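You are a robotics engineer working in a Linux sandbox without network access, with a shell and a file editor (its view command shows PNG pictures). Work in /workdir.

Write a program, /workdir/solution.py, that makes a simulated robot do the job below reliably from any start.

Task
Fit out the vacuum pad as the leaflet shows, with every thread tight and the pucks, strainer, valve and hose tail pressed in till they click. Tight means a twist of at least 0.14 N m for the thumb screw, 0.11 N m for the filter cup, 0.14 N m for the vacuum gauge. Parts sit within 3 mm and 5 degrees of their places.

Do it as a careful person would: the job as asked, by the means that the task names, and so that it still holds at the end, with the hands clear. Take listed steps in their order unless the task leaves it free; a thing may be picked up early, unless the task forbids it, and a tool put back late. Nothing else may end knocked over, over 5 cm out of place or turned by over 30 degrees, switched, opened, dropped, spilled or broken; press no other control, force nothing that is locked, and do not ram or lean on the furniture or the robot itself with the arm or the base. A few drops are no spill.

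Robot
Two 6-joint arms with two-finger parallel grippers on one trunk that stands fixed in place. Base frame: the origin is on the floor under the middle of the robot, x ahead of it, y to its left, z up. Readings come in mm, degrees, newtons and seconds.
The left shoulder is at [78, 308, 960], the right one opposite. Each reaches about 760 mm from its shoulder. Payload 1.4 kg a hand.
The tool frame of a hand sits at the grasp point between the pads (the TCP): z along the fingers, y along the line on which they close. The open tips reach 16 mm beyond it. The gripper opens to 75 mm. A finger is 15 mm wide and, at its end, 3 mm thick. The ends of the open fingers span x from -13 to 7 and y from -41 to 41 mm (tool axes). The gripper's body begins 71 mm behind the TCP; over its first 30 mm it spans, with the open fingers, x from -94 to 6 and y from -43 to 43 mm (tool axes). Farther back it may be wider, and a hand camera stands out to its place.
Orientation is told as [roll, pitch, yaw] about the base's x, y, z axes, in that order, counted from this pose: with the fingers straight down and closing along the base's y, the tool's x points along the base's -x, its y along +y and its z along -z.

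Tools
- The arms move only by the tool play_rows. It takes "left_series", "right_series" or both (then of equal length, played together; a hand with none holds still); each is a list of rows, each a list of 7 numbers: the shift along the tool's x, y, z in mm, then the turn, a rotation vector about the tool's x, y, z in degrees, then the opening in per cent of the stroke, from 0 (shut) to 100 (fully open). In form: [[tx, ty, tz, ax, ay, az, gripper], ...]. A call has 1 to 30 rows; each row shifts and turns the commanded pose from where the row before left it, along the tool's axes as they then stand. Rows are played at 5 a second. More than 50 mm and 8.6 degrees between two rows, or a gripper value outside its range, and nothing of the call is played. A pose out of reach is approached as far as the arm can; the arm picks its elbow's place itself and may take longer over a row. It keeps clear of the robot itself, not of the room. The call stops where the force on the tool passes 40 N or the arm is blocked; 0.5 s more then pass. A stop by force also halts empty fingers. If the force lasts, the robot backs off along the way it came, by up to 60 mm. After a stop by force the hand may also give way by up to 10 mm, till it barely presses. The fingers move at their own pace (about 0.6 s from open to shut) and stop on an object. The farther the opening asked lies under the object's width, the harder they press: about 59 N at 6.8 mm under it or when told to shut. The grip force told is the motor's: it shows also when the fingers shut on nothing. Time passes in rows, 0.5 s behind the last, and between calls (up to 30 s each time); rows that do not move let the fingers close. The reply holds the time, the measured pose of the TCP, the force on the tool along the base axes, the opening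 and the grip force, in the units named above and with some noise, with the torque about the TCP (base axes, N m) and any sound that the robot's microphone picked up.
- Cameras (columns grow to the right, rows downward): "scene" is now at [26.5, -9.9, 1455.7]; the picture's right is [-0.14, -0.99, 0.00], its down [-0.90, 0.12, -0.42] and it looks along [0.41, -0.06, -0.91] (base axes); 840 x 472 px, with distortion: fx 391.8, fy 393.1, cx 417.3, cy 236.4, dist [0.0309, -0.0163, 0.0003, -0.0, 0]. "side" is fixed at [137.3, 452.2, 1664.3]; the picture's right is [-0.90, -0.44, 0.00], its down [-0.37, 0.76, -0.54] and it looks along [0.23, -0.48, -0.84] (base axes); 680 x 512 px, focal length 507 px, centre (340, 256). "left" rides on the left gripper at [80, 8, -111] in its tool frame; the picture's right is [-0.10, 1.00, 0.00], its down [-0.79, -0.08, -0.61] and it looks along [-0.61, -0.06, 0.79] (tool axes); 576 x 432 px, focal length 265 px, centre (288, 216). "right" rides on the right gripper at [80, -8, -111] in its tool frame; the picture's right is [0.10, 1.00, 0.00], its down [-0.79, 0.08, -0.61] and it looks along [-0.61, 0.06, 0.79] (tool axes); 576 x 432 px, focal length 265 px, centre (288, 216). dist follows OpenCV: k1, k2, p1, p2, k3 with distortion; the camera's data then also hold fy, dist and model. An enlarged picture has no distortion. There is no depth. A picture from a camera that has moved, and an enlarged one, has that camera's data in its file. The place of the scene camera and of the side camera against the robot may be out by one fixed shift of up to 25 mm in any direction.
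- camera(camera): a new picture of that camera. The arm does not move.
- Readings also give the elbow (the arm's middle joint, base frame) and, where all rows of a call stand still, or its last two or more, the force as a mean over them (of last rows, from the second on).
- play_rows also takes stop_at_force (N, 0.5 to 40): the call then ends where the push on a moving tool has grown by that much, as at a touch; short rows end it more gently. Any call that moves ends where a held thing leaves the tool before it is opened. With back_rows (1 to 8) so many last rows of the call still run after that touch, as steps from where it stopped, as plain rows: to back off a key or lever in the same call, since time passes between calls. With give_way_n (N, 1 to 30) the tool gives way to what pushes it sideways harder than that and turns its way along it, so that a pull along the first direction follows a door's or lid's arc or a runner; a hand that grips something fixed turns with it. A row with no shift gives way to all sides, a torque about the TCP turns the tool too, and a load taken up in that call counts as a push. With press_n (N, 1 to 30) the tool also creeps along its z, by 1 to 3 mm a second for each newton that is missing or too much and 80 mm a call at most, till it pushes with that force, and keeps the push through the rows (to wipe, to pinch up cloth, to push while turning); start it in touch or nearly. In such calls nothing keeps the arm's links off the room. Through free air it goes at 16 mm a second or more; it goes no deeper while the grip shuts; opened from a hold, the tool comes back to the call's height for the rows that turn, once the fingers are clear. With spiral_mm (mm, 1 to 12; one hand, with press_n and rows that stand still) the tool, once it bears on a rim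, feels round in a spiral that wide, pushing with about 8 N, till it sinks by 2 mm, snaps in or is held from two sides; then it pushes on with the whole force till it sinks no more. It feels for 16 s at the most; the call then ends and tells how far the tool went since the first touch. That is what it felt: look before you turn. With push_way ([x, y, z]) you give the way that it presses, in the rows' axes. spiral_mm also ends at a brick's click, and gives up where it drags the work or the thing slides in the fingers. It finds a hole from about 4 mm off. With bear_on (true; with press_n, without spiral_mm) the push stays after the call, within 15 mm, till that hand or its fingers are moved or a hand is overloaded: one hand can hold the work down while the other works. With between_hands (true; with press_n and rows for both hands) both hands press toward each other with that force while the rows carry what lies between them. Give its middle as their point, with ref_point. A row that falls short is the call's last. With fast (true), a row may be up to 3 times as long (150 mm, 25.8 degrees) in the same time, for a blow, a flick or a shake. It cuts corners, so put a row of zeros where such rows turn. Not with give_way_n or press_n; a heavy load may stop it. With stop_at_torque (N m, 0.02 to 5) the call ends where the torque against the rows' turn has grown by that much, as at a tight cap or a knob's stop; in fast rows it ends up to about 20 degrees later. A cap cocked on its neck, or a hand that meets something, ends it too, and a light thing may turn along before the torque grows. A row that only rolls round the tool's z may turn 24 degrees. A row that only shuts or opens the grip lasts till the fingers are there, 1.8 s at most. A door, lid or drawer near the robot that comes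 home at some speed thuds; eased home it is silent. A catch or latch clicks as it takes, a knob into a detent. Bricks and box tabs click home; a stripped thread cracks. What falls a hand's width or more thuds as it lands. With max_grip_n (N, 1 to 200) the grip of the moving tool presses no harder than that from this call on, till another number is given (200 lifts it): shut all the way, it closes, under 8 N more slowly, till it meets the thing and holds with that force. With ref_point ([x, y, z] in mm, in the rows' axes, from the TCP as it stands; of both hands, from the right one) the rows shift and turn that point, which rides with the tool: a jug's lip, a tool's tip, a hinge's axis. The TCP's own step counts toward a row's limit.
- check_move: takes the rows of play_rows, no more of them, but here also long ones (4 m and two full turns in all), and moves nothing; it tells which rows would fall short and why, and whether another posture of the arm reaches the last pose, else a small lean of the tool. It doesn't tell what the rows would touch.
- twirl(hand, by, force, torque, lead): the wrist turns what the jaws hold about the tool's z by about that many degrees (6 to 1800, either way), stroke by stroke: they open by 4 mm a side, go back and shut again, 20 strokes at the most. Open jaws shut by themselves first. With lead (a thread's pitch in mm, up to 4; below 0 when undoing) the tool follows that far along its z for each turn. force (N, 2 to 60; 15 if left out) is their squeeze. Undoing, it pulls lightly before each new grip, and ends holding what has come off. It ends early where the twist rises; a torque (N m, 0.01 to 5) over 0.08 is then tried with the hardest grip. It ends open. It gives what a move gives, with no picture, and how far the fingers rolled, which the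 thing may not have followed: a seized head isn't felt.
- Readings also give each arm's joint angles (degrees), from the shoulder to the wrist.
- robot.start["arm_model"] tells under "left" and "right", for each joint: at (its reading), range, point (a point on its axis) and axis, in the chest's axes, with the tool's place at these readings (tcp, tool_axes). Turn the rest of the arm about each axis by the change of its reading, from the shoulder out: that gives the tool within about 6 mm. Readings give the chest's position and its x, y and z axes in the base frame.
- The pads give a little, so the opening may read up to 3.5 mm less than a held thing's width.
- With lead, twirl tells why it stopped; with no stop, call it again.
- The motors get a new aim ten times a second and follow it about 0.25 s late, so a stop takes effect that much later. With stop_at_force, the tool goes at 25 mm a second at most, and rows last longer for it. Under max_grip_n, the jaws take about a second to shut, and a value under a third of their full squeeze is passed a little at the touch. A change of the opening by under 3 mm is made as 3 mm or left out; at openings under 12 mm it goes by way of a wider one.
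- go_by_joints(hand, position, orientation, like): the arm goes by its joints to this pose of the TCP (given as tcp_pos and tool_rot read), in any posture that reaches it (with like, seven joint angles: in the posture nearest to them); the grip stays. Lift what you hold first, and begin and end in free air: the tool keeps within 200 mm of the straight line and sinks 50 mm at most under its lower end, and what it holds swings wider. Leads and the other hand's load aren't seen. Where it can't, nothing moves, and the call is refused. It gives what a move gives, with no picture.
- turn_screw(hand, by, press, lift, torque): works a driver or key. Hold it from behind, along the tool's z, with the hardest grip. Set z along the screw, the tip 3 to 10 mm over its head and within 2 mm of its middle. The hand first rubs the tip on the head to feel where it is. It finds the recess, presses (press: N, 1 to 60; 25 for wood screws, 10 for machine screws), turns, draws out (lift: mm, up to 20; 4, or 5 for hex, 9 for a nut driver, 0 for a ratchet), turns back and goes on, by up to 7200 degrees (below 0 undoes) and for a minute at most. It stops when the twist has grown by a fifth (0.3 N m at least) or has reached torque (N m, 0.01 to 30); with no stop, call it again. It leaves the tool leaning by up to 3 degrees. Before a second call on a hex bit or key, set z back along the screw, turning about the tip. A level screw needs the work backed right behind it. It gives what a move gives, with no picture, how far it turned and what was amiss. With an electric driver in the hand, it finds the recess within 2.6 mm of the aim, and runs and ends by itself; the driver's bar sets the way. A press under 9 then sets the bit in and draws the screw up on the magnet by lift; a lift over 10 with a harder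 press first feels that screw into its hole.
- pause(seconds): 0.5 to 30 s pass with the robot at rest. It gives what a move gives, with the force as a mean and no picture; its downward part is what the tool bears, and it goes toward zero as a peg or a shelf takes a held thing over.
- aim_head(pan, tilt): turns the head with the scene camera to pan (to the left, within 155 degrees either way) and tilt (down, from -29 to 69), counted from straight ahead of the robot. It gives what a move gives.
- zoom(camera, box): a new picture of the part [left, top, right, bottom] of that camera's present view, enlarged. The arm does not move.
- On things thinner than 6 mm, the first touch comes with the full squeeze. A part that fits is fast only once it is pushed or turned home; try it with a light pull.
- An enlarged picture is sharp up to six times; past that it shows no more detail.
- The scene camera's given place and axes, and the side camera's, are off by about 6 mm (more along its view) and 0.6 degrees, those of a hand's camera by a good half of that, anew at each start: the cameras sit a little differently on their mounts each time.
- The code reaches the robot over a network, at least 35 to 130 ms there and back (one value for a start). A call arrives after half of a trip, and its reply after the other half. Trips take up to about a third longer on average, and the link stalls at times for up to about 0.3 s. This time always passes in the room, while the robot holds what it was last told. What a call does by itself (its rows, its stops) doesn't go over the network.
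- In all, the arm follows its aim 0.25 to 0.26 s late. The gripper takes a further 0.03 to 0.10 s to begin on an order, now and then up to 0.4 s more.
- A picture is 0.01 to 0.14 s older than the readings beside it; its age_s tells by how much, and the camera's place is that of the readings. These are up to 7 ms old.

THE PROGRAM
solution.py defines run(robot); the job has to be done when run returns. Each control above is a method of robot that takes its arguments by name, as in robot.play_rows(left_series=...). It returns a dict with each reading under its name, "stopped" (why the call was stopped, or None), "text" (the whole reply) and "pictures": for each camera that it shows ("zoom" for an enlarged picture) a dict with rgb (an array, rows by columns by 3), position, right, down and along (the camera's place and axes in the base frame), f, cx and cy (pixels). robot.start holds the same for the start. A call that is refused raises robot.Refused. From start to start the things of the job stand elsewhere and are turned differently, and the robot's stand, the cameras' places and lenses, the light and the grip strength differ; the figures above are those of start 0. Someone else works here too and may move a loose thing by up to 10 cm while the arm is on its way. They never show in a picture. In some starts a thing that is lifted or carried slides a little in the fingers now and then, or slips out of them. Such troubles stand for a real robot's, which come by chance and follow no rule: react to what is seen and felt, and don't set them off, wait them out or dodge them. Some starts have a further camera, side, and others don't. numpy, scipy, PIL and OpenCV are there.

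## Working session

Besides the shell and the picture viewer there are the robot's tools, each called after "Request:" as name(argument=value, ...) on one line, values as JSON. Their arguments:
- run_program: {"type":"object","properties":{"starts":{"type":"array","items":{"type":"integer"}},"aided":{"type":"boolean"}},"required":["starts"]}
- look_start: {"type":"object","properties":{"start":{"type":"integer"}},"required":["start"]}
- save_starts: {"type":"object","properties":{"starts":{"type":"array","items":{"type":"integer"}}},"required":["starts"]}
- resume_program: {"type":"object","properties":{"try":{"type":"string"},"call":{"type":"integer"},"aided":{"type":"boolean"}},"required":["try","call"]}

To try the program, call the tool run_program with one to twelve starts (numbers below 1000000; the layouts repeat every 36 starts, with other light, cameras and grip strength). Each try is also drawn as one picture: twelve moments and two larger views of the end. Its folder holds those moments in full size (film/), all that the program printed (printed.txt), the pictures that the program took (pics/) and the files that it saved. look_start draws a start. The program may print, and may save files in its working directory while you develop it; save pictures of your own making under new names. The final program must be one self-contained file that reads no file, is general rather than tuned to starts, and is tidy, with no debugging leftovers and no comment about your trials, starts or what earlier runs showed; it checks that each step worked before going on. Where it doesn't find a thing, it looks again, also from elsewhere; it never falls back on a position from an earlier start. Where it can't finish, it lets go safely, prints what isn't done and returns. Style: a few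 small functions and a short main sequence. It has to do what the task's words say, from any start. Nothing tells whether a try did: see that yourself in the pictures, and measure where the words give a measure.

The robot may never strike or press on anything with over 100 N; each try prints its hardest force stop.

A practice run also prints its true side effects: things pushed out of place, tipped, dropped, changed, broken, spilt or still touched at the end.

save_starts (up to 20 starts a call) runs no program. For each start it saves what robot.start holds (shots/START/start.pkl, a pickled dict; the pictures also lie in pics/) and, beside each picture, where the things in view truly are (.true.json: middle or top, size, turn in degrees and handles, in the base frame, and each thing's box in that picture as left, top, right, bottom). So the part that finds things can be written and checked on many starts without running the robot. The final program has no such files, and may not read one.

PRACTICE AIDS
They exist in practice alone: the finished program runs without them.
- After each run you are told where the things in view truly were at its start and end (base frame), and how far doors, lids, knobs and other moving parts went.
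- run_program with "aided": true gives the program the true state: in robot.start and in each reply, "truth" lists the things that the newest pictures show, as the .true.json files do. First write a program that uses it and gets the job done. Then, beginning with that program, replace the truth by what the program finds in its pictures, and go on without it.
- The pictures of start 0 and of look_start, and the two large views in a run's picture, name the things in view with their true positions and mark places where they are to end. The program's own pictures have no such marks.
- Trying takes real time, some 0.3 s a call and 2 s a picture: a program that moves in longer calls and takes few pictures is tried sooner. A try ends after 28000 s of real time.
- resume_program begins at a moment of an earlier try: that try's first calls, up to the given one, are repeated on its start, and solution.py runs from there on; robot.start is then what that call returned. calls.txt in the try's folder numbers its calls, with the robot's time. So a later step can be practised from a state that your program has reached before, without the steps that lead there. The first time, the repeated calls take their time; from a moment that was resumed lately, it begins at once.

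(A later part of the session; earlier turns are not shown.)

```bash
cd /workdir; cat src/e_arm.py; cat dev/ex.py; cat build.py; cat dev/ed.py
```

```text
# ---------------------------------------------------------------- the arms

# joint offsets, displacement of the base, displacement of the camera, sag under gravity
ERROR_SIZES = np.array([3, 3, 3, 3, 3, 5] + [8, 8, 8, 0.8, 0.8, 0.8] + [3, 3, 4, 0.4, 0.4, 0.4] + [0.6] * 4)
LAGS = np.outer([-1, 1], [0.2, 0.7, 0.6, 0.42, 0.4, 0.42])  # degrees by which each joint trails, going down and going up
STIFFNESS = np.array([80, 80, 80, 10, 10, 10])  # N m per radian
FINGER_ENDS = np.array([[5.2, -39.05, 14], [5.2, 39.05, 14]])  # the middles of the open fingers' ends, in the tool's frame


class Link:
    """The robot, with its latest readings."""

    def __init__(self, robot):
        self.robot, self.reply = robot, robot.start
        self.clicked = False  # whether a part was heard to snap in, and not to pop out again

    def call(self, control, **arguments):
        try:
            reply = getattr(self.robot, control)(**arguments)
        except self.robot.Refused as refusal:
            raise Trouble(f"{control} was refused: {refusal}") from refusal
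        if "left_tcp_pos" in reply:
            self.reply = reply
            self.clicked = ("snap" in reply["text"] or self.clicked) and not re.search(r"\bpop\b", reply["text"])
            for line in reply["text"].split("\n"):  # DEBUG
                if "heard" in line: note("   <<", line)  # DEBUG
            if reply["stopped"]: note("STOPPED", control, reply["time"], reply["stopped"])  # DEBUG
        return reply

    def zoom(self, camera, middle, width, size):
        """An enlarged picture about a pixel, kept within a picture of that size."""
        extent = np.minimum(np.rint(width * size / size[0]), size)
        corner = np.rint(np.clip(middle - extent / 2, 0, size - extent))
        return self.call("zoom", camera=camera, box=[int(k) for k in (*corner, *(corner + extent))])["pictures"]["zoom"]


class Hand:
    """One arm, with a model of how its true pose differs from its readings."""

    def __init__(self, link, name):
        self.link, self.name, self.side = link, name, SIDES[name]
        self.white, self.opening = np.full(3, 200.0), 75.0
        self.lags = LAGS.copy()
        self.wanted = self.way = np.zeros(6)  # the joint angles that the last move was to end at, and their way there
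        self.aim, self.parked = self.read_pose(), False
        self.held = self.hold = self.width = None  # the thing in the fingers, its pose in the tool's frame, its width
        self.source = None  # the tool's pose as it took that thing
        s = self.side
        axes = np.array([[0.0973 * s, -0.7875, -0.6086], [0.9952, 0.0768 * s, 0.0597 * s], [0, -0.6116, 0.7912]])
        self.mount = pose([80.5, -8 * s, -111], Rotation.from_matrix(axes).as_matrix())
        self.lens = view_of(link.robot.start["pictures"][name], self.mount)
        self.forget()

    def forget(self):
        self.errors, self.sightings = np.zeros(len(ERROR_SIZES)), []
        self.lens.rgb[:] = 0  # the brightest that each pixel has been, so that only the fingers stay dark

    def reading(self, what):
        return self.link.reply[f"{self.name}_{what}"]

    def joints(self):
        return np.delete(self.reading("joint angles"), 2)

    def read_pose(self):
        axes = Rotation.from_euler("xyz", self.reading("tool_rot"), degrees=True).as_matrix()
        return pose(self.reading("tcp_pos"), axes @ DOWN)

    def truly(self, read, errors=None):
        """The true tool pose for a pose as read."""
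        errors = self.errors if errors is None else errors
        q = inverse(self.side, read)[0]
        upper, fore, hand = np.moveaxis(np.sin(np.radians(np.cumsum(q[..., 1:4], -1))), -1, 0)
        zero, (a, b, c, d) = 0 * upper, errors[18:]
        sag = np.stack([zero, a * (upper + 0.6 * fore), b * fore, c * hand, d * np.cos(np.radians(q[..., 4])), zero], -1)
        return self.base(errors) @ forward(self.side, q + errors[:6] + sag) @ inv(forward(self.side, q)) @ read

    def base(self, errors):
        return about([430, 0, 780], step(errors[6:12]))

    def as_read(self, true):
        read = true
        for _ in range(4):
            read = read @ inv(self.truly(read)) @ true
        return read

    def reach(self, true):
        """Joint readings for true tool poses, and their margin to the limits."""
        a, b = self.errors[18:20]
        return inverse(self.side, inv(self.base(self.errors)) @ true, self.errors[:6] + [0, 1.2 * a, b, 0, 0, 0])

    def pose(self):
        return self.truly(self.read_pose())

    def camera_mount(self, errors=None):
        return self.mount @ step((self.errors if errors is None else errors)[12:18])

    def learn(self, view, seen):
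        """Refit the error model, given a whole view with the fingers open and the camera's true pose for it."""
        self.sightings.append((self.read_pose(), seen))
        self.lens.rgb = np.maximum(self.lens.rgb, view.rgb)
        reads, cameras = (np.array(column) for column in zip(*self.sightings))
        ends = np.array([dark_peak(self.lens, pixel) for pixel in self.lens.project(FINGER_ENDS)])

        def misfit(x):
            errors = x * ERROR_SIZES
            mount = self.camera_mount(errors)
            apart = gap(self.truly(reads, errors) @ mount, cameras) / [0.6, 0.6, 0.5, 0.12, 0.12, 0.12]
            beside = (self.lens.project(carry(self.mount @ inv(mount), FINGER_ENDS)) - ends) / 0.2 * (len(reads) > 4)
            return np.concatenate([apart.ravel(), beside.ravel(), x])

        self.errors = least_squares(misfit, self.errors / ERROR_SIZES, loss="soft_l1", f_scale=2, max_nfev=15).x * ERROR_SIZES

    def fingers(self):
        return [Thing("finger", self.pose() @ pose(way * self.reading("grip_width") / 2 * Y), FINGERS[way]) for way in (1, -1)]

    def look(self, point=None, half=0):
        """A view from the hand's camera, enlarged to half mm around the point if one is given."""
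        C = self.pose() @ self.camera_mount()
        if point is None:
            picture = self.link.call("camera", camera=self.name)["pictures"][self.name]
        else:
            whole = View(self.lens.rgb, C, self.lens.focal, self.lens.centre)
            width = max(2 * half * whole.scale(point) * 1.4, whole.size[0] / 6)
            picture = self.link.zoom(self.name, whole.project(point), width, whole.size)
        view = view_of(picture, C)
        view.white = self.white
        return view

    def go(self, read):
        """Go to a pose (as read) by the joints, after which the commanded pose is known exactly."""
        angles = Rotation.from_matrix(read[:3, :3] @ DOWN).as_euler("xyz", degrees=True)
        reply = self.link.call("go_by_joints", hand=self.name, position=read[:3, 3].tolist(), orientation=angles.tolist(),
                               like=np.insert(inverse(self.side, read)[0], 2, 0).tolist())
        self.aim, self.parked = self.read_pose() if reply["stopped"] else read, False

    def play(self, aims, openings=None, **options):
        """Command these poses (as read) one after the other, splitting steps that are too long for a row."""
        rows = []
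        for aim, self.opening in zip(aims, [self.opening] * len(aims) if openings is None else openings):
            way = gap(self.aim, aim)
            count = int(max(norm(way[:3]) / 49, norm(way[3:]) / 8.5) / (3 if options.get("fast") else 1)) + 1
            for target in [self.aim @ step(way * (k + 1) / count) for k in range(count)]:
                row = gap(self.aim, target)
                rows.append([*row[:3].round(1), *row[3:].round(2), min(100, self.opening / 0.75)])  # as fine as the robot takes it
                self.aim, self.parked = self.aim @ step(np.array(rows[-1][:6])), False
        for start in range(0, len(rows), 30):
            reply = self.link.call("play_rows", **{f"{self.name}_series": np.array(rows[start:start + 30]).tolist()}, **options)
            if reply["stopped"]:
                self.aim = self.read_pose()
                break
        if self.held is not None:
            self.held.T = self.pose() @ self.hold
        if reply["stopped"]:
            raise Trouble(reply["stopped"])

    def lead(self, poses, push=(0, 0, 0)):
        """Commands for true poses that lead each joint by its friction and by what it gives under the push (N)."""
        reads = self.as_read(poses)
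        q = inverse(self.side, reads)[0]
        motion = np.diff(np.vstack([self.joints(), q]), axis=0)
        for k in range(1, len(q)):
            motion[k] += 0.6 * motion[k - 1]
        tips = forward(self.side, q[:, None] + np.vstack([np.zeros(6), np.eye(6) * 0.01]))[..., :3, 3]
        levers = (tips[:, 1:] - tips[:, :1]) / np.radians(0.01) / 1000
        weight = WEIGHTS.get(self.held.kind, 0) if self.held else 0
        way = np.clip(motion / 0.25, -1, 1)
        self.wanted, self.way = q[-1], way[-1]
        ahead = self.lags[0] + (self.lags[1] - self.lags[0]) * (1 + way) / 2
        ahead += np.degrees((levers * (push + weight * Z)[..., None, :]).sum(-1) / STIFFNESS)
        return forward(self.side, q + ahead) @ inv(forward(self.side, q)) @ reads

    def follow(self, poses, push=(0, 0, 0), rest=1, **options):
        aims = self.lead(np.array(poses), push)
        self.play(np.concatenate([aims] + [aims[-1:]] * rest), **options)

    def line(self, target, pace=25, turning=7.5, **options):
        """Go straight to a true pose with at most pace mm and turning degrees to a row."""
        here = self.pose()
        way = gap(here, target)
        count = int(max(norm(way[:3]) / pace, norm(way[3:]) / turning)) + 1
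        shares = np.arange(1, count + 1)[:, None] / count
        self.follow(here @ pose(shares * way[:3]) @ turn(shares * way[3:]), **options)

    def adapt(self):
        """After a move through free air, correct the lags by what the joints have fallen short."""
        short = self.wanted - inverse(self.side, self.read_pose())[0]
        if abs(short).max() < 1.5:
            self.lags += 0.15 * short.clip(-0.6, 0.6) * (np.outer([-1, 1], self.way) > 0.9)
            self.lags = self.lags.clip(LAGS - 0.6, LAGS + 0.6)

    def settle(self, target, tolerance=1.5):
        """Come down on a true pose from just above it, and again if the joints' friction leaves the tool off it."""
        aim, blocked = target, 0
        for _ in range(4):
            self.line(hover(aim, 10), 12, rest=0)
            self.line(aim, 3)
            left = (target - self.pose())[:3, 3]
            note("  settle", left)  # DEBUG
            if left[2] < -3.5:
                blocked += 1
            else:
                self.adapt()
                aim = pose(0.4 * left) @ aim
            if norm(left) < tolerance or blocked == 2:
                break

    def grip(self, opening, force=200):
        """Open or shut the fingers; returns how wide they then are."""
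        self.play([self.aim], [opening], max_grip_n=force)
        return self.reading("grip_width")

    def travel(self, target, relief, opening=None):
        """Swing to a true pose along the joints, raised as far as the things on the way call for."""
        ends = inverse(self.side, np.array([self.read_pose(), self.as_read(target)]))[0]
        points = hand_skin(self.opening)
        if self.held:
            points = np.vstack([points, carry(self.hold, self.held.shape.skin)])

        def raised(shares, angles):
            q = ends[0] + np.outer(shares, ends[1] - ends[0]) + np.outer(angles, [0, -1, 0, 1, 0, 0])
            return forward(self.side, np.clip(q, LOWEST + 2, HIGHEST - 2))

        for angle in range(0, 40, 2):
            placed = carry(self.truly(raised(np.linspace(0, 1, 50), [angle])), points)
            if (placed[..., 2] - relief.under(placed)[..., -1]).min() > 10:
                break
        across = int(2 + (abs(ends[1] - ends[0]) / [8, 8, 8, 13, 13, 15]).max())
        ramp = ease(np.arange(1, angle // 3 + 2) / (angle // 3 + 1)) * angle if angle else []
        shares = [0] * len(ramp) + [*ease(np.arange(1, across + 1) / across)] + [1] * len(ramp)
        angles = [*ramp] + [angle] * across + [angle - a for a in ramp]
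        self.opening = self.opening if opening is None else opening
        self.follow(self.truly(raised(shares, angles)), fast=True)
        before, text = self.read_pose(), self.link.reply["text"]  # DEBUG
        if norm(gap(before, self.aim)[:3]) > 20: note("ASTRAY", ends, angle, text)  # DEBUG
        self.go(self.aim)
        if norm(gap(before, self.read_pose())[:3]) > 2.5: note("anchor", self.name, gap(before, self.read_pose()))  # DEBUG
        if norm(gap(self.read_pose(), self.aim)[:3]) > 25:
            raise Trouble(f"the {self.name} arm did not get to its aim")
        self.adapt()

    def park(self, relief=None):
        """Move out of the head camera's view."""
        place = pose([150, -480 * self.side, 1000], DOWN)
        if not self.parked:
            if relief:
                self.travel(self.truly(place), relief)
            else:
                self.go(place)
            self.parked = True


import sys,time,os,traceback,copy; sys.path.insert(0,'/workdir/dev')
import lib
from lib import *
from dbg import *
np.set_printoptions(precision=1,suppress=True,linewidth=200)
def start_no(): return int(os.getcwd().split('start')[-1].split('_')[0])
NS=[0]
def slim(v):
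    v=copy.copy(v); v.rgb=v.rgb.astype(np.float16); return v
def true_note(kind):
    t=TRUTH[0]
    if not t: return
    t=t['things'] if isinstance(t,dict) else t
    pad=[x for x in t if x['name']=='vacuum pad']
    if not pad: return
    P=pose(pad[0]['centre'])@turn(Z,pad[0]['yaw']+90)@pose([-14,48,19])
    for x in t:
        p=carry(inv(P),np.array(x['centre']))
        if all(w in x['name'] for w in kind.split()) and abs(p[0]-14)<125 and abs(p[1]+48)<140: note('   TRUE',kind,p,x['yaw']-pad[0]['yaw'],x['tilt'])
def _shot(label,view,things,others=(),crop=None,thing=None,head=None):
    if label=='measure' and things[-1].kind!='puck': true_note(things[-1].kind)
    NS[0]+=1; os.makedirs('sh',exist_ok=True); name='sh/%03d_%s'%(NS[0],label.replace(' ','_')); note('   #%d'%NS[0],label)
    cv2.imwrite(name+'.jpg',overlay(view,things,others,crop=crop,up=1 if crop is None else 400)[...,::-1])
    if label!='survey': pickle.dump(dict(view=slim(view),things=[(t.kind,t.T) for t in things],others=[(t.kind,t.T,[k for k in FINGERS if FINGERS[k] is t.shape]) for t in others],thing=thing and (thing.kind,thing.T)),open(name+'.pkl','wb'))
def load_shot(f):
    d=pickle.load(open(f,'rb')); v=d['view']; v.rgb=v.rgb.astype(np.float32)
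    return v,[Thing(*t) for t in d['things']],[Thing(k,T,FINGERS[w[0]] if w else None) for k,T,w in d['others']],d['thing'] and Thing(*d['thing'])
def safe(f):
    def run(robot):
        LOG[0]=open('log.txt','w'); SHOT[0]=_shot; t0=time.process_time()
        try: f(Log(robot,False))
        except Exception as e:
            m=('ERR',repr(e),[(x.lineno,x.name) for x in traceback.extract_tb(e.__traceback__)[1:]]); print(*m); note(*m)
        print('cpu',round(time.process_time()-t0))
    return run
def dump(b,path):
    R=b.link.robot; b.link.robot=None; vs=b.view,b.overview; b.view,b.overview=map(slim,vs)
    pickle.dump(b,open(path,'wb')); b.link.robot=R; b.view,b.overview=vs
    if R: note('checkpoint',path,'call',R.n)
def undump(path,robot=None):
    b=pickle.load(open(path,'rb'))
    for v in b.view,b.overview: v.rgb=v.rgb.astype(np.float32)
    for t in b.things(): t.shape=SHAPES[t.kind]
    b.__dict__.setdefault('doubted',[]); b.failures=b.misses=0; b.bounds=b.centre+[[40-TABLE_EDGE,-520,-99],[300,520,99]]
    for t in b.things(): t.__dict__.setdefault('threaded',False)
    b.link.robot=robot
    if robot and 'left_tcp_pos' in robot.start: b.link.reply=robot.start
    return b
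def begin(robot):
    b=get_ready(robot); shot('survey',b.view,b.things(b.leaflet)); return b
def prepare(b):
    note('===== clear'); r=persist(b,clear_way); note('===== draw'); print('prep',r,persist(b,draw_near,tries=3),round(b.link.reply['time']),end='; ')
def jobs(b,which=None,tries=6,stop=False):
    if not hasattr(b,'seats'): b.seats=leaflet_steps()
    for k,seat in enumerate(b.seats):
        if which is not None and k not in which: continue
        t=b.link.reply['time']; note('=====',k,seat.kind,t); r=persist(b,fit_part,seat,tries=tries); print(k,seat.kind[:5],'FAIL %s'%r if r else 'ok',b.failures or '',round(b.link.reply['time']-t),end='; ')
        if r and (stop or k==0): return
def grab(b,kind,key=lambda t:t.middle()[0]):
    t=b.link.reply['time']; note('===== grab',kind,t)
    r=persist(b,lambda b: clear_away(b,[max((x for x in b.loose if x.kind==kind),key=key)]),tries=6); print('grab',kind,r or 'ok',b.failures,round(b.link.reply['time']-t),end='; ')
def whole(b,seats=None):
    b.seats=seats=seats or leaflet_steps()
    r=fit_all(b,seats[:12]) or fit_all(b,seats)
    print('RESULT',r,[s.kind for s in seats if not s.done],round(b.link.reply['time']),end='; ')
    persist(b,stand_back,tries=3)
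def watch(log,names=('peck_in','let_go','poke','lift')):
    """after the calls made by these functions, look whether strips or pad have jumped"""
    last=[None]; inner=log.r
    class W:
        start=inner.start; Refused=inner.Refused
        def __getattr__(s,n):
            def f(**k):
                r=getattr(inner,n)(**k)
                st=[(x.name,x.lineno) for x in traceback.extract_stack() if x.filename.endswith('lib.py')]
                if log.on and (n=='go_by_joints' or n=='play_rows' and any(a in names for a,_ in st)):
                    t=inner.camera(camera='scene')['truth']; t=t['things'] if isinstance(t,dict) else t
                    now=np.array([[*x['centre'],x['tilt']] for x in t if 'strip' in x['name'] or x['name']=='vacuum pad'],float)
                    if last[0] is not None and now.shape==last[0].shape and abs(now-last[0]).max()>1.5:
                        note('JOLT',r['time'],st[-6:-2],(now-last[0]).astype(int).tolist(),r['right_ft_force'])
                    last[0]=now
                return r
            return f
    log.r=W(); log.on=False
import glob,sys,re
src=''.join(open(f).read() for f in sorted(glob.glob('/workdir/src/*.py')))
open('/workdir/dev/lib.py','w').write(src)
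final=re.sub(r'\n{4,}','\n\n\n',''.join(l for l in src.splitlines(True) if '# DEBUG' not in l))
open('/workdir/dev/final.py','w').write(final)
import sys
def sub(f,a,b,n=1):
    p='/workdir/src/'+[x for x in __import__('os').listdir('/workdir/src') if x.startswith(f)][0]; s=open(p).read()
    assert s.count(a)==n,(f,s.count(a),a[:70]); open(p,'w').write(s.replace(a,b))
def between(f,a,z,b):
    p='/workdir/src/'+[x for x in __import__('os').listdir('/workdir/src') if x.startswith(f)][0]; s=open(p).read()
    assert s.count(a)==1,(f,s.count(a),a[:70]); i=s.index(a); j=s.index(z,i+len(a)) if z else len(s); open(p,'w').write(s[:i]+b+s[j:])
```

```bash
cd /workdir; cat src/b_shapes.py
```

```text
# ---------------------------------------------------------------- shapes of the things

def box(material, xs, ys, zs):
    return material, np.array(list(itertools.product(xs, ys, zs)), float)


def lathe(material, profile, at=np.eye(4), sides=32):
    """A convex piece turned about z from a profile of (radius, height) pairs."""
    around = turn(Z, np.arange(sides) * 360 / sides)[:, :3, 0]
    return material, carry(at, np.vstack([r * around + z * Z for r, z in profile]))


def drum(material, radius, low, high, chamfer=0.0, **options):
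    profile = [(radius - chamfer, low), (radius, low + chamfer), (radius, high - chamfer), (radius - chamfer, high)]
    return lathe(material, sorted(set(profile)), **options)


def hole(material, x, y, z, radius):
    """A round mark on a level face; it runs clockwise, as the material lies outside."""
    return material, np.array([x, y, z]) + radius * turn(Z, np.arange(20) * -18)[:, :3, 0]


def frame(material, x, y, z, way):
    """A rectangular mark on a level face, with the material inside (way 1) or outside (way -1)."""
    return material, np.array([[x, y, z], [-x, y, z], [-x, -y, z], [x, -y, z]], float)[::way]


def skin(corners, spacing):
    """Points spread over the surface of a convex piece."""
    points = []
    for triangle in corners[ConvexHull(corners).simplices]:
        n = int(norm(triangle - np.roll(triangle, 1, 0), axis=1).max() / spacing) + 1
        points += [np.array([i, j, n - i - j]) / n @ triangle for i in range(n + 1) for j in range(n + 1 - i)]
    points = np.vstack([corners, points])
    return points[np.unique(np.rint(points / spacing * 1.3), axis=0, return_index=True)[1]]


class Shape:
    """A rigid body made of convex pieces, with samples along its edges and marks."""

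    def __init__(self, pieces, marks=(), spacing=1.5):
        self.pieces, self.planes, edges = pieces, [], []
        for material, corners in pieces:
            hull = ConvexHull(corners)
            self.planes.append(np.unique(hull.equations.round(5), axis=0))
            for face, others in enumerate(hull.neighbors):
                for k, other in enumerate(others):
                    a, b = hull.equations[[face, other], :3]
                    if face < other and a @ b < 0.9999:
                        edges.append((material, *corners[np.delete(hull.simplices[face], k)], a, b, a + b))
        for material, line in marks:
            edges += [(material, p, q, Z, Z, np.cross(q - p, Z)) for p, q in zip(line, np.roll(line, -1, 0))]
        material, start, end, face_a, face_b, outward = (np.array(column) for column in zip(*edges))
        length = norm(end - start, axis=1)
        count = np.ceil(length / spacing).astype(int)
        edge, part = np.repeat(np.arange(len(count)), count), np.concatenate([(np.arange(n) + 0.5) / n for n in count])
        self.points = start[edge] + (end - start)[edge] * part[:, None]
        self.material, self.length = material[edge], (length / count)[edge]
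        self.tangent, self.outward = unit(end - start)[edge], unit(outward)[edge]
        self.face_a, self.face_b = face_a[edge], face_b[edge]
        bend = (self.face_a * self.face_b).sum(1)
        self.drawn = (bend < 0.3) | (bend > 0.9999)
        self.rim = ~self.drawn & (bend < 0.75) & (np.maximum(abs(self.face_a[:, 2]), abs(self.face_b[:, 2])) > 0.99)
        self.holes = np.reshape([line.mean(0) for _, line in marks if len(line) > 4], (-1, 3))
        self.corners = np.vstack([corners for _, corners in pieces])
        self.middle = (self.corners.min(0) + self.corners.max(0)) / 2
        self.radius = norm(self.corners - self.middle, axis=1).max()
        self.skin = np.vstack([skin(corners, 5 * spacing) for _, corners in pieces])

    def blocks(self, points, eye):
        """Which of the points this shape hides from the eye (both in its own frame)."""
        hidden, ray = np.zeros(len(points), bool), eye - points
        for (material, _), planes in zip(self.pieces, self.planes):
            if material != "clear":
                height, climb = points @ planes[:, :3].T + planes[:, 3] + 0.06, ray @ planes[:, :3].T
                cross = -height / np.where(climb == 0, 1e-9, climb)
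                hidden |= np.where(climb < 0, cross, 0).max(1, initial=0) < np.where(climb < 0, 0.7, cross).min(1)
        return hidden


class Thing:
    def __init__(self, kind, T, shape=None):
        self.kind, self.T, self.shape = kind, T, shape or SHAPES[kind]
        self.score = self.quality = self.shown = 0  # how well it matched a picture, and how much of its outline showed
        self.threaded = False  # whether it has been turned into a thread

    def middle(self):
        return carry(self.T, self.shape.middle)

    def hides(self, points, eye):
        back = inv(self.T)
        return self.shape.blocks(carry(back, points), carry(back, eye))

    def outline(self, eye, others=(), rims=False):
        """Indices of the edge samples that show from the eye, with or without the soft rims of round faces."""
        shape, own_eye = self.shape, carry(inv(self.T), eye)
        a, b = (((own_eye - shape.points) * face).sum(1) > 0 for face in (shape.face_a, shape.face_b))
        index = np.flatnonzero((a != b) | (a & b & shape.drawn) | (rims & shape.rim & (a & b | (shape.material == "clear"))))
        index = index[~shape.blocks(shape.points[index], own_eye)]
        for other in others:
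            index = index[~other.hides(carry(self.T, shape.points[index]), eye)]
        return index


PUCK_HOLES = list(itertools.product((38, -38), (27, -27)))
BOARD = box("pine", (-140, 140), (-115, 115), (0, 18))
PLATE = box("metal", (-89.3, 89.3), (-74.7, 74.7), (-17, 0))
SIDEWAYS = pose([0, 0, 8.5]) @ turn(X, -90)
SHAPES = {
    "pad": Shape([PLATE, box("wood", (-106, 134), (-183, 87), (-37, -17))],
                 [frame("metal", 81.6, 66.6, 0, -1), frame("metal", 68.4, 53.4, 0, 1), hole("metal", 0, 0, 0, 6)]
                 + [hole("metal", x, y, 0, 3.3) for x, y in PUCK_HOLES]
                 + [hole("wood", 114, y, -17, 4.5) for y in (-50, 50)]
                 + [hole("wood", x, -145, -17, 3) for x in (-40, 40)], spacing=3),
    "plate": Shape([PLATE], spacing=8),
    "left board": Shape([BOARD], [hole("pine", -110, y, 18, 3.6) for y in (75, 25, -25, -75)]
                        + [hole("pine", x, -90, 18, 4.6) for x in (-20, 80)], spacing=4),
    "right board": Shape([BOARD, drum("beech", 3.5, 18, 29, at=pose([-11, 81, 0]), sides=8)],
                         [hole("pine", -110, y, 18, r) for y, r in ((80, 4.6), (25, 6.2), (-30, 3.3), (-85, 3.3))]
                         + [hole("pine", x, 80, 18, 4.6) for x in (-60, 100)], spacing=4),
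    "leaflet": Shape([("paper", carry(turn(Y, 29), box("paper", (0, 2), (-217, 217), (0, 302))[1])),
                      box("paper", (15, 190), (-217, 217), (0, 3))], spacing=8),
    "manifold": Shape([box("metal", (-82, 82), (-18, 18), (0, 24)), box("metal", (-55, 55), (-48, -18), (0, 6)),
                       drum("brass", 14, 24, 30, 0.8, at=pose(-28 * X)), drum("brass", 3.5, 30, 41, 0.8, at=pose(-28 * X)),
                       drum("brass", 7, 18, 34, at=SIDEWAYS, sides=6), drum("brass", 2.5, 34, 46, 0.6, at=SIDEWAYS)],
                      [hole("metal", x, 0, 24, 4.6) for x in (-67, 22, 66.5)] + [hole("metal", x, -36, 6, 3.8) for x in (-40, 40)],
                      spacing=2.5),
    "screw": Shape([drum("black", 11, 20, 32, 0.8), drum("black", 6.5, 0, 20), drum("steel", 2.5, -14, 0, 0.6)]),
    "puck": Shape([drum("blue", 10, 0, 8, 0.8), drum("blue", 3, -9, 0, 0.6)]),
    "strainer": Shape([drum("bronze", 9.5, 0, 8, 0.8), drum("bronze", 5.5, -8, 0, 0.6)]),
    "long strip": Shape([box("black", (-81, 81), (-5.7, 5.7), (-6.1, 6.1))], spacing=2),
    "short strip": Shape([box("black", (-53, 53), (-5.7, 5.7), (-6.1, 6.1))], spacing=2),
    "fence": Shape([box("beech", (-70, 70), (-7.6, 7.6), (0, 35.6))]
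                   + [drum("beech", 4, -12, 0, 0.6, at=pose(x * X)) for x in (-50, 50)], spacing=2),
    "cartridge": Shape([drum("cream", 9, 0, 24, 0.5)], [hole("cream", 0, 0, 24, 4)]),
    "cup": Shape([drum("clear", 18, 0, 36.8, 0.5), drum("clear", 18, 36.8, 40, 0.5)]),
    "gauge": Shape([drum("black", 21, 11, 30, 1.8), drum("brass", 7, 0, 11, sides=6), drum("brass", 4, -11, 0, 0.6)],
                   [hole("black", 0, 0, 30, 19.2), ("paper", hole("paper", 0, 0, 30, 19.2)[1][::-1])]),
    "hose tail": Shape([drum("brass", 7.5, 0, 14, 0.8), drum("brass", 4.2, 14, 32.5, 0.8), drum("brass", 4, -11, 0, 0.6)]),
    "valve": Shape([drum("red", 10, 18, 28, 1.2), drum("brass", 8, 0, 18, 0.6), drum("brass", 4, -11, 0, 0.6)]),
}

# how many there are, what gives them away, the size of such a patch, the quality of a sure match, tilts at which they lie
Part = collections.namedtuple("Part", "count clues patch sure rests")
PARTS = {
    "manifold": Part(1, ["brass"], 14, 0.62, []),
    "fence": Part(1, ["beech"], 30, 0.72, []),
    "puck": Part(4, ["blue"], 10, 0.7, [51, 90]),
    "valve": Part(1, ["red"], 8, 0.55, [80, 90]),
    "long strip": Part(2, ["black"], 10, 0.8, []),
    "short strip": Part(2, ["black"], 10, 0.76, []),
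    "gauge": Part(1, ["whiter", "black"], 30, 0.52, [54, 90]),
    "screw": Part(2, ["black"], 14, 0.62, [78, 90]),
    "strainer": Part(1, ["bronze"], 10, 0.72, [64, 90]),
    "hose tail": Part(1, ["brass"], 8, 0.62, [75, 90, 105]),
    "cartridge": Part(1, ["whiter"], 12, 0.6, [90]),
    "cup": Part(1, ["greener"], 30, 0.5, [90]),
}
WEIGHTS = {"manifold": 4.6}  # newtons

FINGER = [(16, -6, 3), (-12, -32, 7), (-42, -60, 17), (-58, -103, 22), (-71, -103, 22)]  # z, back edge, thickness


def finger_pieces(way, swell):
    rings = [box("dark", (back - swell, 6 + swell), (-way * swell / 2, way * (thick + swell)), (z,))[1] for z, back, thick in FINGER]
    return [("dark", np.vstack(pair)) for pair in zip(rings, rings[1:])]


FINGERS = {way: Shape(finger_pieces(way, 1.2), spacing=20) for way in (1, -1)}
PALM = [box("dark", (-106, 12), (-49, 49), (-121, -65)), box("dark", (-81, -7), (-38, 38), (-206, -109)),
        box("dark", (0, 108), (-30, 30), (-148, -100))]
FINGER_SKIN = np.vstack([skin(corners + [0, 0, extra], spacing)
                         for (_, corners), spacing, extra in zip(finger_pieces(1, 0), (6, 16, 30, 40), (0.7, 2, 5, 5))])
PALM_SKIN = np.vstack([skin(corners, 36) for _, corners in PALM])


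def hand_skin(*widths):
    """Points on a hand with its fingers at these widths, in the tool's frame."""
    return np.vstack([PALM_SKIN] + [(FINGER_SKIN + width / 2 * Y) * [1, way, 1] for width in widths for way in (1, -1)])


class Relief:
    """The height of the things over every square millimetre, also grown sideways by some margins."""

    CORNER, SIZE, MARGINS = np.array([0, -800]), np.array([1000, 1600]), (0, 1, 2, 4, 7)

    def __init__(self, things, table):
        self.table, height = table, np.full(self.SIZE, table, np.float32)
        height[:165] = 905  # the robot's stand
        self.holes = np.vstack([carry(thing.T, thing.shape.holes) for thing in things])
        for thing in things:
            for (_, corners), planes in zip(thing.shape.pieces, thing.shape.planes):
                corners = carry(thing.T, corners)[:, :2] - self.CORNER
                (x0, y0), (x1, y1) = np.clip([corners.min(0), corners.max(0) + 1], 0, self.SIZE).astype(int)
                planes = planes @ inv(thing.T)
                cells = np.mgrid[x0:x1, y0:y1].transpose(1, 2, 0) + self.CORNER
                rising = planes[:, 2] > -1e-3
                levels = -(cells @ planes[:, :2].T + planes[:, 3]) / np.where(rising, planes[:, 2].clip(1e-3), planes[:, 2])
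                top, bottom = levels[..., rising].min(-1), levels[..., ~rising].max(-1)
                if thing.kind == "pad":
                    x, y, z = np.moveaxis(carry(inv(thing.T), np.dstack([cells, top])), -1, 0)
                    top -= 5 * (z > -1) * (abs(np.maximum(abs(x) - 75, abs(y) - 60)) < 6.6)  # the groove
                height[x0:x1, y0:y1] = np.maximum(height[x0:x1, y0:y1], np.where(top > bottom, top, 0))
        discs = [cv2.getStructuringElement(cv2.MORPH_ELLIPSE, (2 * r + 1,) * 2) for r in self.MARGINS]
        self.heights = np.stack([cv2.dilate(height, disc) for disc in discs], -1)
        self.floor = cv2.erode(height, discs[2])

    def cells(self, points):
        return tuple(np.moveaxis(np.clip(np.rint(points[..., :2]).astype(int) - self.CORNER, 0, self.SIZE - 1), -1, 0))

    def under(self, points):
        return self.heights[self.cells(points)]

    def depth(self, points):
        """How deep points lie in the things, not counting those that just graze a side."""
        return self.floor[self.cells(points)] - points[..., 2]

    def rest(self, thing):
        """The pose in which a thing comes to rest when it is let down from about its present one."""
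        T, points = thing.T, thing.shape.points[::2]
        if T[2, 2] > 0.9 and points[:, 2].min() < -8:
            near_hole = norm(carry(T, points)[:, None, :2] - self.holes[:, :2], axis=2).min(1) < 9
            points = points[(points[:, 2] > -0.1) | ~near_hole]
        for reach in 4, 2, 0.7, 0.3:
            tilts = np.mgrid[-3:4, -3:4, :1].reshape(3, -1).T * reach
            poses = about(carry(T, thing.shape.middle), turn(tilts)) @ T
            lifts = self.depth(carry(poses, points)).max(1)
            best = (lifts + 0.04 * norm(tilts, axis=1)).argmin()
            T = pose(lifts[best] * Z) @ poses[best]
        return T

    def sink(self, poses, points, eye):
        """The poses, each moved along the eye's line of sight to the lowest place that is free for its points."""
        placed = carry(poses, points)
        rays = placed.mean(1) - eye
        heights = self.table + np.array([0, 6, 12, 18, 20, 28, 37, 50])[:, None] - placed[..., 2].min(1)
        shifts = rays * (heights / rays[:, 2])[..., None]
        buried = (self.depth(placed + shifts[:, :, None]) > 1.5).mean(-1)
        return pose(shifts[np.maximum(buried, 0.06).argmin(0), np.arange(len(poses))]) @ poses

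    def bears(self, poses, points):
        """Whether, in each pose, the points rest on something on all sides of their middle."""
        placed = carry(poses, points)
        touching = placed[..., 2] < self.under(placed)[..., 3] + 4
        spans = (placed - placed.mean(1, keepdims=True)) @ turn(Z, np.arange(0, 360, 30))[:, :3, 0].T
        return ((spans > -8) & touching[..., None]).any(1).all(1)

    def room(self, poses, points):
        """For each pose, how many of the margins its points keep; 0 is a collision."""
        kept = []
        for chunk in np.array_split(poses, len(poses) // 500 + 1):
            placed = carry(chunk, points)
            kept.append((placed[..., 2:] > self.under(placed)).all(1).sum(1))
        return np.concatenate(kept)
```

```bash
cd /workdir; cat src/f_plan.py; cat src/a_geometry.py; nproc; free -g
```

```text
# ---------------------------------------------------------------- choosing grasps

HOVER = 45  # how far above a grasp the hand arrives and leaves
RESTAGE = 10  # the cost of setting a part down to take it anew, on the scale of the costs below
ROOM_COSTS = np.array([np.inf, 9, 5, 2.5, 1, 0])
SPINS, HALF_TURNS = turn(Z, np.arange(0, 360, 15)), turn(np.vstack([np.zeros(3), Z, X, Y]), 180)
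ROUND = {  # heights and widths at which the fingers may close on the round parts, the best first
    "puck": [(4, 20), (-6, 6)], "strainer": [(4, 19), (-5, 11)], "screw": [(26, 22), (8, 13)], "gauge": [(21, 42)],
    "hose tail": [(7, 15), (25, 8.4)], "valve": [(23, 20), (8, 16)], "cartridge": [(17, 18)], "cup": [(28, 36)],
}
Grasp = collections.namedtuple("Grasp", "cost effort hand tool width opening")
Push = collections.namedtuple("Push", "cost hand tool shift")
Grips = collections.namedtuple("Grips", "T width cost")  # tool poses in a part's frame


def symmetries(kind):
    if kind == "cartridge":
        return np.vstack([SPINS, SPINS @ about(12 * Z, turn(X, 180))])
    return SPINS if kind in ROUND else HALF_TURNS[:{"manifold": 1, "fence": 2}.get(kind, 4)]


def waists(kind):
    """Where the fingers may close on a part: a frame whose y is their way, the width, a cost, the pitches about y."""
    shape, around, above = SHAPES[kind], np.arange(-180, 180, 10), np.arange(-50, 51, 10)
    if kind in ROUND:
        return ([(pose(height * Z), width, rank, around) for rank, (height, width) in enumerate(ROUND[kind])]
                + [(T, np.ptp(shape.corners[:, 2]), 5, [90]) for T in pose(shape.middle) @ turn(X, [90, -90])])
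    if kind == "manifold":
        return [(pose([x, 0, 18]) @ T, 36, abs(x) / 15, above) for x in (-32, -20, 18, 30) for T in HALF_TURNS[:2]]
    if kind == "fence":
        return [(pose([x, 0, 27]), 16, abs(x) / 20, above) for x in range(-50, 51, 25)]
    places = shape.radius * np.array([-0.6, -0.3, 0, 0.3, 0.6])
    return [(pose(x * X) @ turn(X, roll) @ pose(3.5 * Z), width, abs(x) / 15, above)
            for x in places for roll, width in ((0, 12), (90, 13))]


@functools.cache
def grips_for(kind):
    """The grips on a part in which the fingers touch nothing of it but the waist."""
    found, profile = [], np.array(FINGER[::-1]).T
    for (frame, width, cost, pitches), (depth, risk), aside in itertools.product(
            waists(kind), ((2, 3), (4, 1), (7, 0.2), (11, 0)), (-3, 0, 3)):
        for T in frame @ turn(Y, pitches) @ pose(axes=DOWN) @ pose([aside, 0, depth - 16]):
            x, y, z = carry(inv(T), SHAPES[kind].skin).T
            if not ((z < 18) & (x < 8) & (x > np.interp(z, *profile[:2]) - 2) & (abs(y) > width / 2 + 0.5)).any():
                found.append((T, width, cost + risk + abs(aside) / 3))
    return Grips(*map(np.array, zip(*found)))


def hover(tools, height=HOVER):
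    """Tool poses drawn back upward in the plane of the fingers."""
    across = tools[..., :3, 1]
    return pose(height * unit(Z - across * across[..., 2:])) @ tools


def tool_costs(hand, tools, widths, relief):
    """How awkward each tool pose is with the fingers at these widths; infinite where it can't be taken."""
    margin = np.minimum(hand.reach(tools)[1], hand.reach(hover(tools))[1] + 2)
    points, fine = hand_skin(*widths), np.flatnonzero(margin > 1)
    fine = fine[relief.room(tools[fine], points[ConvexHull(points).vertices[::2]]) > 0]
    costs = np.full(len(tools), np.inf)
    costs[fine] = ROOM_COSTS[relief.room(tools[fine], points)] + 14 / (margin[fine] + 1)
    return costs + (angle_between(tools[:, :3, 2], -Z) / 25) ** 2


def ways(hand, kind, grips, places, relief, slack, slant=0.36):
    """For each place of a part and each grip, the cost and the tool pose of the best way to have it there.

    The fingers open by slack, and their way may be out of level by slant."""
    held = symmetries(kind)[:, None] @ grips.T
    rise = np.tensordot(places[:, 2, :3], held[..., :3, 1:3], (1, 2))
    place, spin, grip = np.nonzero((abs(rise[..., 0]) < slant) & (rise[..., 1] < -0.3) & np.isfinite(grips.cost))
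    costs = np.full(rise.shape[:3], np.inf)
    for width in np.unique(grips.width[grip]):
        index = tuple(column[grips.width[grip] == width] for column in (place, spin, grip))
        tools = places[index[0]] @ held[index[1:]]
        costs[index] = tool_costs(hand, tools, (width, width + slack), relief) + 8 * abs(tools[:, 2, 1])
    return costs.min(1), lambda place, grip: places[place] @ held[costs[place, :, grip].argmin(), grip]


def levelled(thing):
    """A part's pose; a round one is spun about its axis until its y is level."""
    if thing.kind not in ROUND:
        return thing.T
    x, y, z = thing.T[:3, 2]
    return pose(thing.T[:3, 3]) @ turn(Z, np.degrees(np.arctan2(y, x))) @ turn(Y, np.degrees(np.arccos(min(z, 1))))


def lay_downs(kind):
    """Ways to set a part down: its attitude as the fingers open, the one it comes to rest in, and how far that is."""
    if "strip" in kind:
        return [(turn(X, roll), turn(X, rest), abs(roll - rest)) for roll, rest in ((0, 0), (30, 0), (-30, 0), (90, 90))]
    if kind not in ROUND:
        return [(np.eye(4), np.eye(4), 0)]
    rests = PARTS[kind].rests + [0] * (kind in ("cartridge", "cup"))
    return [(turn(Y, tilt), turn(Y, rest), abs(tilt - rest)) for rest in rests for tilt in {0, rest, rest + 12}]


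TIP_SIDES = np.array([side for z, half, back in ((14, 3.3, -8), (7, 4.3, -14), (-6, 6.1, -26)) for side in (
    ([0, 0.99, 0.14], [0, half, z]), ([0, -0.99, 0.14], [0, -half, z]), (X, [6, 0, z]), ([-0.73, 0, 0.68], [back, 0, z]))])


def behind(thing, heading, random, count=2500):
    """Tool poses with a side of the shut fingers just behind a part, to push it along the heading, and how ill each does."""
    attitudes = turn(random.normal(0, 38, (count, 3)) * [1, 1, 0]) @ turn(Z, random.uniform(0, 360, count)) @ pose(axes=DOWN)
    normals, spots = np.moveaxis(TIP_SIDES[random.integers(len(TIP_SIDES), size=count)], 1, 0)
    x, y, z = carry(attitudes, normals[:, None])[:, 0].T
    askew = random.uniform(-20, 20, count)
    attitudes = turn(Z, np.degrees(np.arctan2(heading[1], heading[0]) - np.arctan2(y, x)) + askew) @ attitudes
    points = carry(thing.T, thing.shape.skin) - thing.middle()
    points = points[abs(points @ np.cross(Z, heading)) < 6]
    ahead = carry(attitudes, normals[:, None])[:, 0] @ points.T
    weights = np.exp(ahead.min(1, keepdims=True) - ahead)
    touch = thing.middle() + weights @ points / weights.sum(1, keepdims=True)
    fine = (z < 0.2) & (z > -0.93) & (attitudes[:, 2, 2] < -0.25)
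    return (pose(touch - 7 * heading) @ attitudes @ pose(-spots))[fine], (4 * z ** 2 + (askew / 15) ** 2 + (spots[:, 2] > 10))[fine]


class Route:
    """The ways of a part to its goal, straight or by way of a free spot where it is taken anew."""

    def __init__(self, hands, kind, goal, relief, spots):
        self.hands, self.kind, self.goal, self.relief, self.spots = hands, kind, goal, relief, spots

    def straight(self, hand, grips):
        """For each grip the cost of ending at the goal, and a function that gives the tool pose there."""
        if self.goal is None:
            return np.full(len(grips.T), np.inf), None
        costs, tool = ways(hand, self.kind, grips, self.goal[None], self.relief, 7, 0.1)
        slant = angle_between(grips.T[:, :3, 2], -Z)
        grazing = angle_between(grips.T[:, :3, :3] @ hand.mount[:3, 3], Z) * (self.kind not in ("cartridge", "long strip", "short strip"))
        costs = costs[0] + (np.minimum(slant, 180 - slant) / 22) ** 2 + (np.maximum(grazing - 60, 0) / 12) ** 2
        return costs, lambda grip: tool(0, grip)

    def stops(self):
        """Poses in which the part may be set down, those it then rests in, and the cost of going on from there."""
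        shape, grips, downs, rests, costs = SHAPES[self.kind], grips_for(self.kind), [], [], []
        moves = (pose(self.spots)[:, None] @ turn(Z, np.arange(0, 360, 30))).reshape(-1, 4, 4)
        for *attitude, fall in lay_downs(self.kind):
            down, rest = (moves @ pose(-carry(T, shape.middle) * [1, 1, 0] - carry(T, shape.corners)[:, 2].min() * Z) @ T
                          for T in attitude)
            ground = self.relief.under(carry(rest, shape.skin)) - moves[:, None, 2, 3:]
            flat = (ground[..., -1].max(1) < 2) & ((ground[..., 0] > -2).mean(1) > 0.8)
            clearance = 1 + fall / 7 * ("strip" in self.kind)
            downs.append(pose(clearance * Z) @ down[flat]), rests.append(rest[flat]), costs.append(np.full(flat.sum(), fall / 6))
        downs, rests, costs = map(np.concatenate, (downs, rests, costs))
        unique, index = np.unique(rests.round(3), axis=0, return_inverse=True)
        onward = 3 * RESTAGE + angle_between(unique[:, :3, 2], Z) / 8 + norm(abs(unique[:, :2, 3]) - [370, 300], axis=1) / 40
        for hand in self.hands:
            ending = grips.cost + self.straight(hand, grips)[0]
            best = np.argsort(ending)[:90]
            wanted = Grips(grips.T[best], grips.width[best], ending[best])
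            onward = np.minimum(onward, (ways(hand, self.kind, wanted, unique, self.relief, 12)[0] + wanted.cost).min(1))
        return downs, rests, RESTAGE + costs + onward[index.ravel()]

    def by_stop(self, hand, grips):
        """For each grip the cost of the way by a stop, and a function that gives the tool pose and the rest there."""
        downs, rests, onward = self.stops
        costs, tool = ways(hand, self.kind, grips, downs, self.relief, 7, 0.9 if "strip" in self.kind else 0.36)
        costs = costs + onward[:, None]
        return costs.min(0, initial=np.inf), lambda grip: (tool(costs[:, grip].argmin(), grip), rests[costs[:, grip].argmin()])

    def grasp(self, thing, relief, random):
        """The best way to take a part up: its cost, the hand, the tool pose, the width and the opening; or None."""
        grips, place, starts = grips_for(self.kind), levelled(thing)[None], []
        for hand, slack in itertools.product(self.hands, (16, 7)):
            costs, tool = ways(hand, self.kind, grips, place, relief, slack)
            starts.append((hand, slack, costs[0] + grips.cost + 20 / slack + random.uniform(0, 0.6, len(grips.T)), tool))
        onward = {hand: self.straight(hand, grips)[0] for hand in self.hands}
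        least = {hand: np.min([costs for other, _, costs, _ in starts if other is hand], 0) for hand in self.hands}
        direct = min((least[hand] + onward[hand]).min() for hand in self.hands)
        for hand in self.hands:
            if least[hand].min() + RESTAGE + 8 < direct:
                best = np.argsort(least[hand] + 100 * np.maximum(least[hand] - least[hand].min() - 14, 0))[:120]
                wanted = Grips(grips.T[best], grips.width[best], least[hand][best])
                onward[hand][best] = np.minimum(onward[hand][best], self.by_stop(hand, wanted)[0])
        hand, slack, costs, tool = min(starts, key=lambda start: (start[2] + onward[start[0]]).min())
        grip = (costs + onward[hand]).argmin()
        cost, width = costs[grip] + onward[hand][grip], grips.width[grip]
        return Grasp(cost, costs[grip], hand, tool(0, grip), width, width + slack) if np.isfinite(cost) else None

    def prospects(self, thing, shifts):
        """Roughly what it would cost to take a part, were it moved by each of the shifts."""
        grips = grips_for(self.kind)
        some = Grips(*(column[::len(grips.T) // 130 + 1] for column in grips))
        places = pose(shifts) @ levelled(thing)
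        costs = [40 + abs(norm((thing.middle() + shifts - arm_base(hand.side))[:, :2], axis=1) - 370) / 4 for hand in self.hands]
        for hand in self.hands:
            onward = some.cost + np.minimum(self.straight(hand, some)[0], RESTAGE)
            costs.append((ways(hand, self.kind, some, places, self.relief, 16)[0] + onward).min(1))
        return np.min(costs, 0)

    def push(self, thing, relief, bounds, random):
        """The best way to shove a part over level ground, within bounds, to where it is easier to take; or None."""
        points, middle = carry(thing.T, thing.shape.skin), thing.middle()
        shifts = SPINS[:, None, :3, 0] * np.arange(5, 221, 5)[:, None]
        free = self.relief.depth(points + shifts[:, :, None]).max(-1) < max(self.relief.depth(points).max(), 0) + 1.5
        free &= abs(self.relief.under(middle + shifts)[..., 0] - self.relief.under(middle)[0]) < 7
        free &= ((middle + shifts >= np.minimum(bounds[0], middle)) & (middle + shifts <= np.maximum(bounds[1], middle))).all(-1)
        shifts, free = shifts[:, 3::4], free.cumprod(1)[:, 3::4] > 0
        hopes, best = np.full(free.shape, np.inf), Push(np.inf, None, None, None)
        hopes[free] = self.prospects(thing, shifts[free]) + norm(shifts[free], axis=1) / 30
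        for k in np.argsort(hopes.min(1)):
            if hopes[k].min() + 1 > best.cost:
                break
            tools, flaws = behind(thing, unit(shifts[k, 0]), random)
            for hand in self.hands:
                costs = tool_costs(hand, tools, [0], relief)
                for shift, hope in zip(shifts[k, free[k]], hopes[k]):
                    fine = np.isfinite(costs)
                    costs[fine] = np.maximum(costs[fine], tool_costs(hand, pose(shift) @ tools[fine], [0], self.relief))
                    pick = (costs + flaws).argmin()
                    if hope + (costs + flaws)[pick] / 2 < best.cost:
                        best = Push(hope + (costs + flaws)[pick] / 2, hand, tools[pick], shift)
        return best if best.hand else None


import collections
import contextlib
import functools
import itertools
import re

import cv2
import numpy as np
from numpy.linalg import inv, norm
from scipy.linalg import block_diag
from scipy.optimize import least_squares
from scipy.spatial import ConvexHull
from scipy.spatial.transform import Rotation


class Trouble(Exception):
    """A step did not go as planned."""


class Misfit(Trouble):
    """A part does not sit on its seat, while all else is as it was."""


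def note(*words):  # DEBUG
    print(*[round(float(w), 2) if isinstance(w, (float, np.floating)) else w for w in words], file=LOG[0], flush=True)  # DEBUG
LOG = [None]; PROBE = [lambda *a: None]  # DEBUG
def shot(*args, **options): SHOT[0](*args, **options)  # DEBUG
SHOT = [lambda *args, **options: None]  # DEBUG
# ---------------------------------------------------------------- geometry (mm, degrees)

X, Y, Z = np.eye(3)
DOWN = np.diag([-1.0, 1, -1])


def unit(v):
    return v / np.maximum(norm(v, axis=-1, keepdims=True), 1e-9)


def pose(place=(0, 0, 0), axes=np.eye(3)):
    """Homogeneous transforms from places and rotation matrices; both may be stacks."""
    place = np.asarray(place, float)
    T = np.zeros(np.broadcast_shapes(place.shape[:-1], axes.shape[:-2]) + (4, 4))
    T[..., :3, :3], T[..., :3, 3], T[..., 3, 3] = axes, place, 1
    return T


def turn(axis, angle=1.0):
    """Rotation by angle * |axis| degrees about the axis."""
    vector = np.asarray(angle, float)[..., None] * axis
    axes = Rotation.from_rotvec(vector.reshape(-1, 3), degrees=True).as_matrix()
    return pose(axes=axes.reshape(vector.shape + (3,)))


def rotvec(T):
    return Rotation.from_matrix(T[..., :3, :3]).as_rotvec(degrees=True)


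def step(v):
    """The transform of a shift v[:3] and a rotation vector v[3:]."""
    return pose(v[:3]) @ turn(v[3:])


def gap(A, B):
    """The step that leads from pose A to pose B, in the axes of A."""
    D = inv(A) @ B
    return np.concatenate([D[..., :3, 3], rotvec(D)], -1)


def carry(T, points):
    return points @ np.swapaxes(T[..., :3, :3], -1, -2) + (T[..., None, :3, 3] if T.ndim > 2 else T[:3, 3])


def angle_between(a, b):
    return np.degrees(np.arccos(np.clip((unit(a) * unit(b)).sum(-1), -1, 1)))


def swing(a, b):
    """The shortest rotation that lays direction a on direction b."""
    return turn(unit(np.cross(a, b) + 1e-7 * np.cross(a, [0.6, 0.8, 0.1])), angle_between(a, b))


def about(point, T):
    """T applied about a point instead of the origin."""
    return pose(point) @ T @ pose(-np.asarray(point, float))


def ease(share):
    return (1 - np.cos(np.pi * share)) / 2


# ---------------------------------------------------------------- arm kinematics

SIDES = {"left": -1, "right": 1}
SHOULDER, UPPER, FORE, CRANK, WRIST, TOOL = 20, 264, 245, 60, 74, np.array([44, 0, 166.4])
LOWEST, HIGHEST = np.array([-148, -88, 22, -88, 2, -118]), np.array([173, 118, 175, 88, 178, 118])


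def arm_base(side):
    return np.array([60.0, -300 * side, 960])


def forward(side, q):
    """Tool poses for joint angles q[..., 6]."""
    q = np.moveaxis(q, -1, 0)
    return (pose(arm_base(side)) @ turn(Z, side * q[0]) @ pose(SHOULDER * X) @ turn(Y, q[1]) @ pose(UPPER * Z)
            @ turn(Y, q[2]) @ pose([-CRANK, 0, FORE]) @ turn(Y, q[3]) @ pose(WRIST * Z)
            @ turn(X, side * (q[4] - 90)) @ turn(Z, side * q[5]) @ pose(TOOL))


def inverse(side, T, offsets=0):
    """Elbow-up joint angles for tool poses, and their margin to the joint limits (below 0: out of reach)."""
    wrist = T[..., :3, 3] - T[..., :3, :3] @ TOOL - arm_base(side)
    heading = np.arctan2(wrist[..., 1], wrist[..., 0])
    M = (turn(Z, -np.degrees(heading)) @ T)[..., :3, :3]
    pitch = np.arctan2(M[..., 0, 2], M[..., 2, 2]) % (2 * np.pi)
    out = np.hypot(wrist[..., 0], wrist[..., 1]) - SHOULDER - WRIST * np.sin(pitch)
    up, fore = wrist[..., 2] - WRIST * np.cos(pitch), np.hypot(FORE, CRANK)
    stretch = (out ** 2 + up ** 2 - UPPER ** 2 - fore ** 2) / (2 * UPPER * fore)
    bend = np.arccos(np.clip(stretch, -1, 1))
    lean = np.arctan2(out, up) - np.arctan2(fore * np.sin(bend), UPPER + fore * np.cos(bend))
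    elbow = bend + np.arctan2(CRANK, FORE)
    q = np.degrees(np.stack([side * heading, lean, elbow, pitch - lean - elbow,
                             np.pi / 2 - side * np.arcsin(np.clip(M[..., 1, 2], -1, 1)),
                             side * np.arctan2(M[..., 1, 0], M[..., 1, 1])], -1)) - offsets
    return q, np.minimum(q - LOWEST, HIGHEST - q).min(-1) - 100 * np.maximum(stretch - 1, 0)


2
               total        used        free      shared  buff/cache   available
Mem:               3           0           3           0           0           3
Swap:              0           0           0
```

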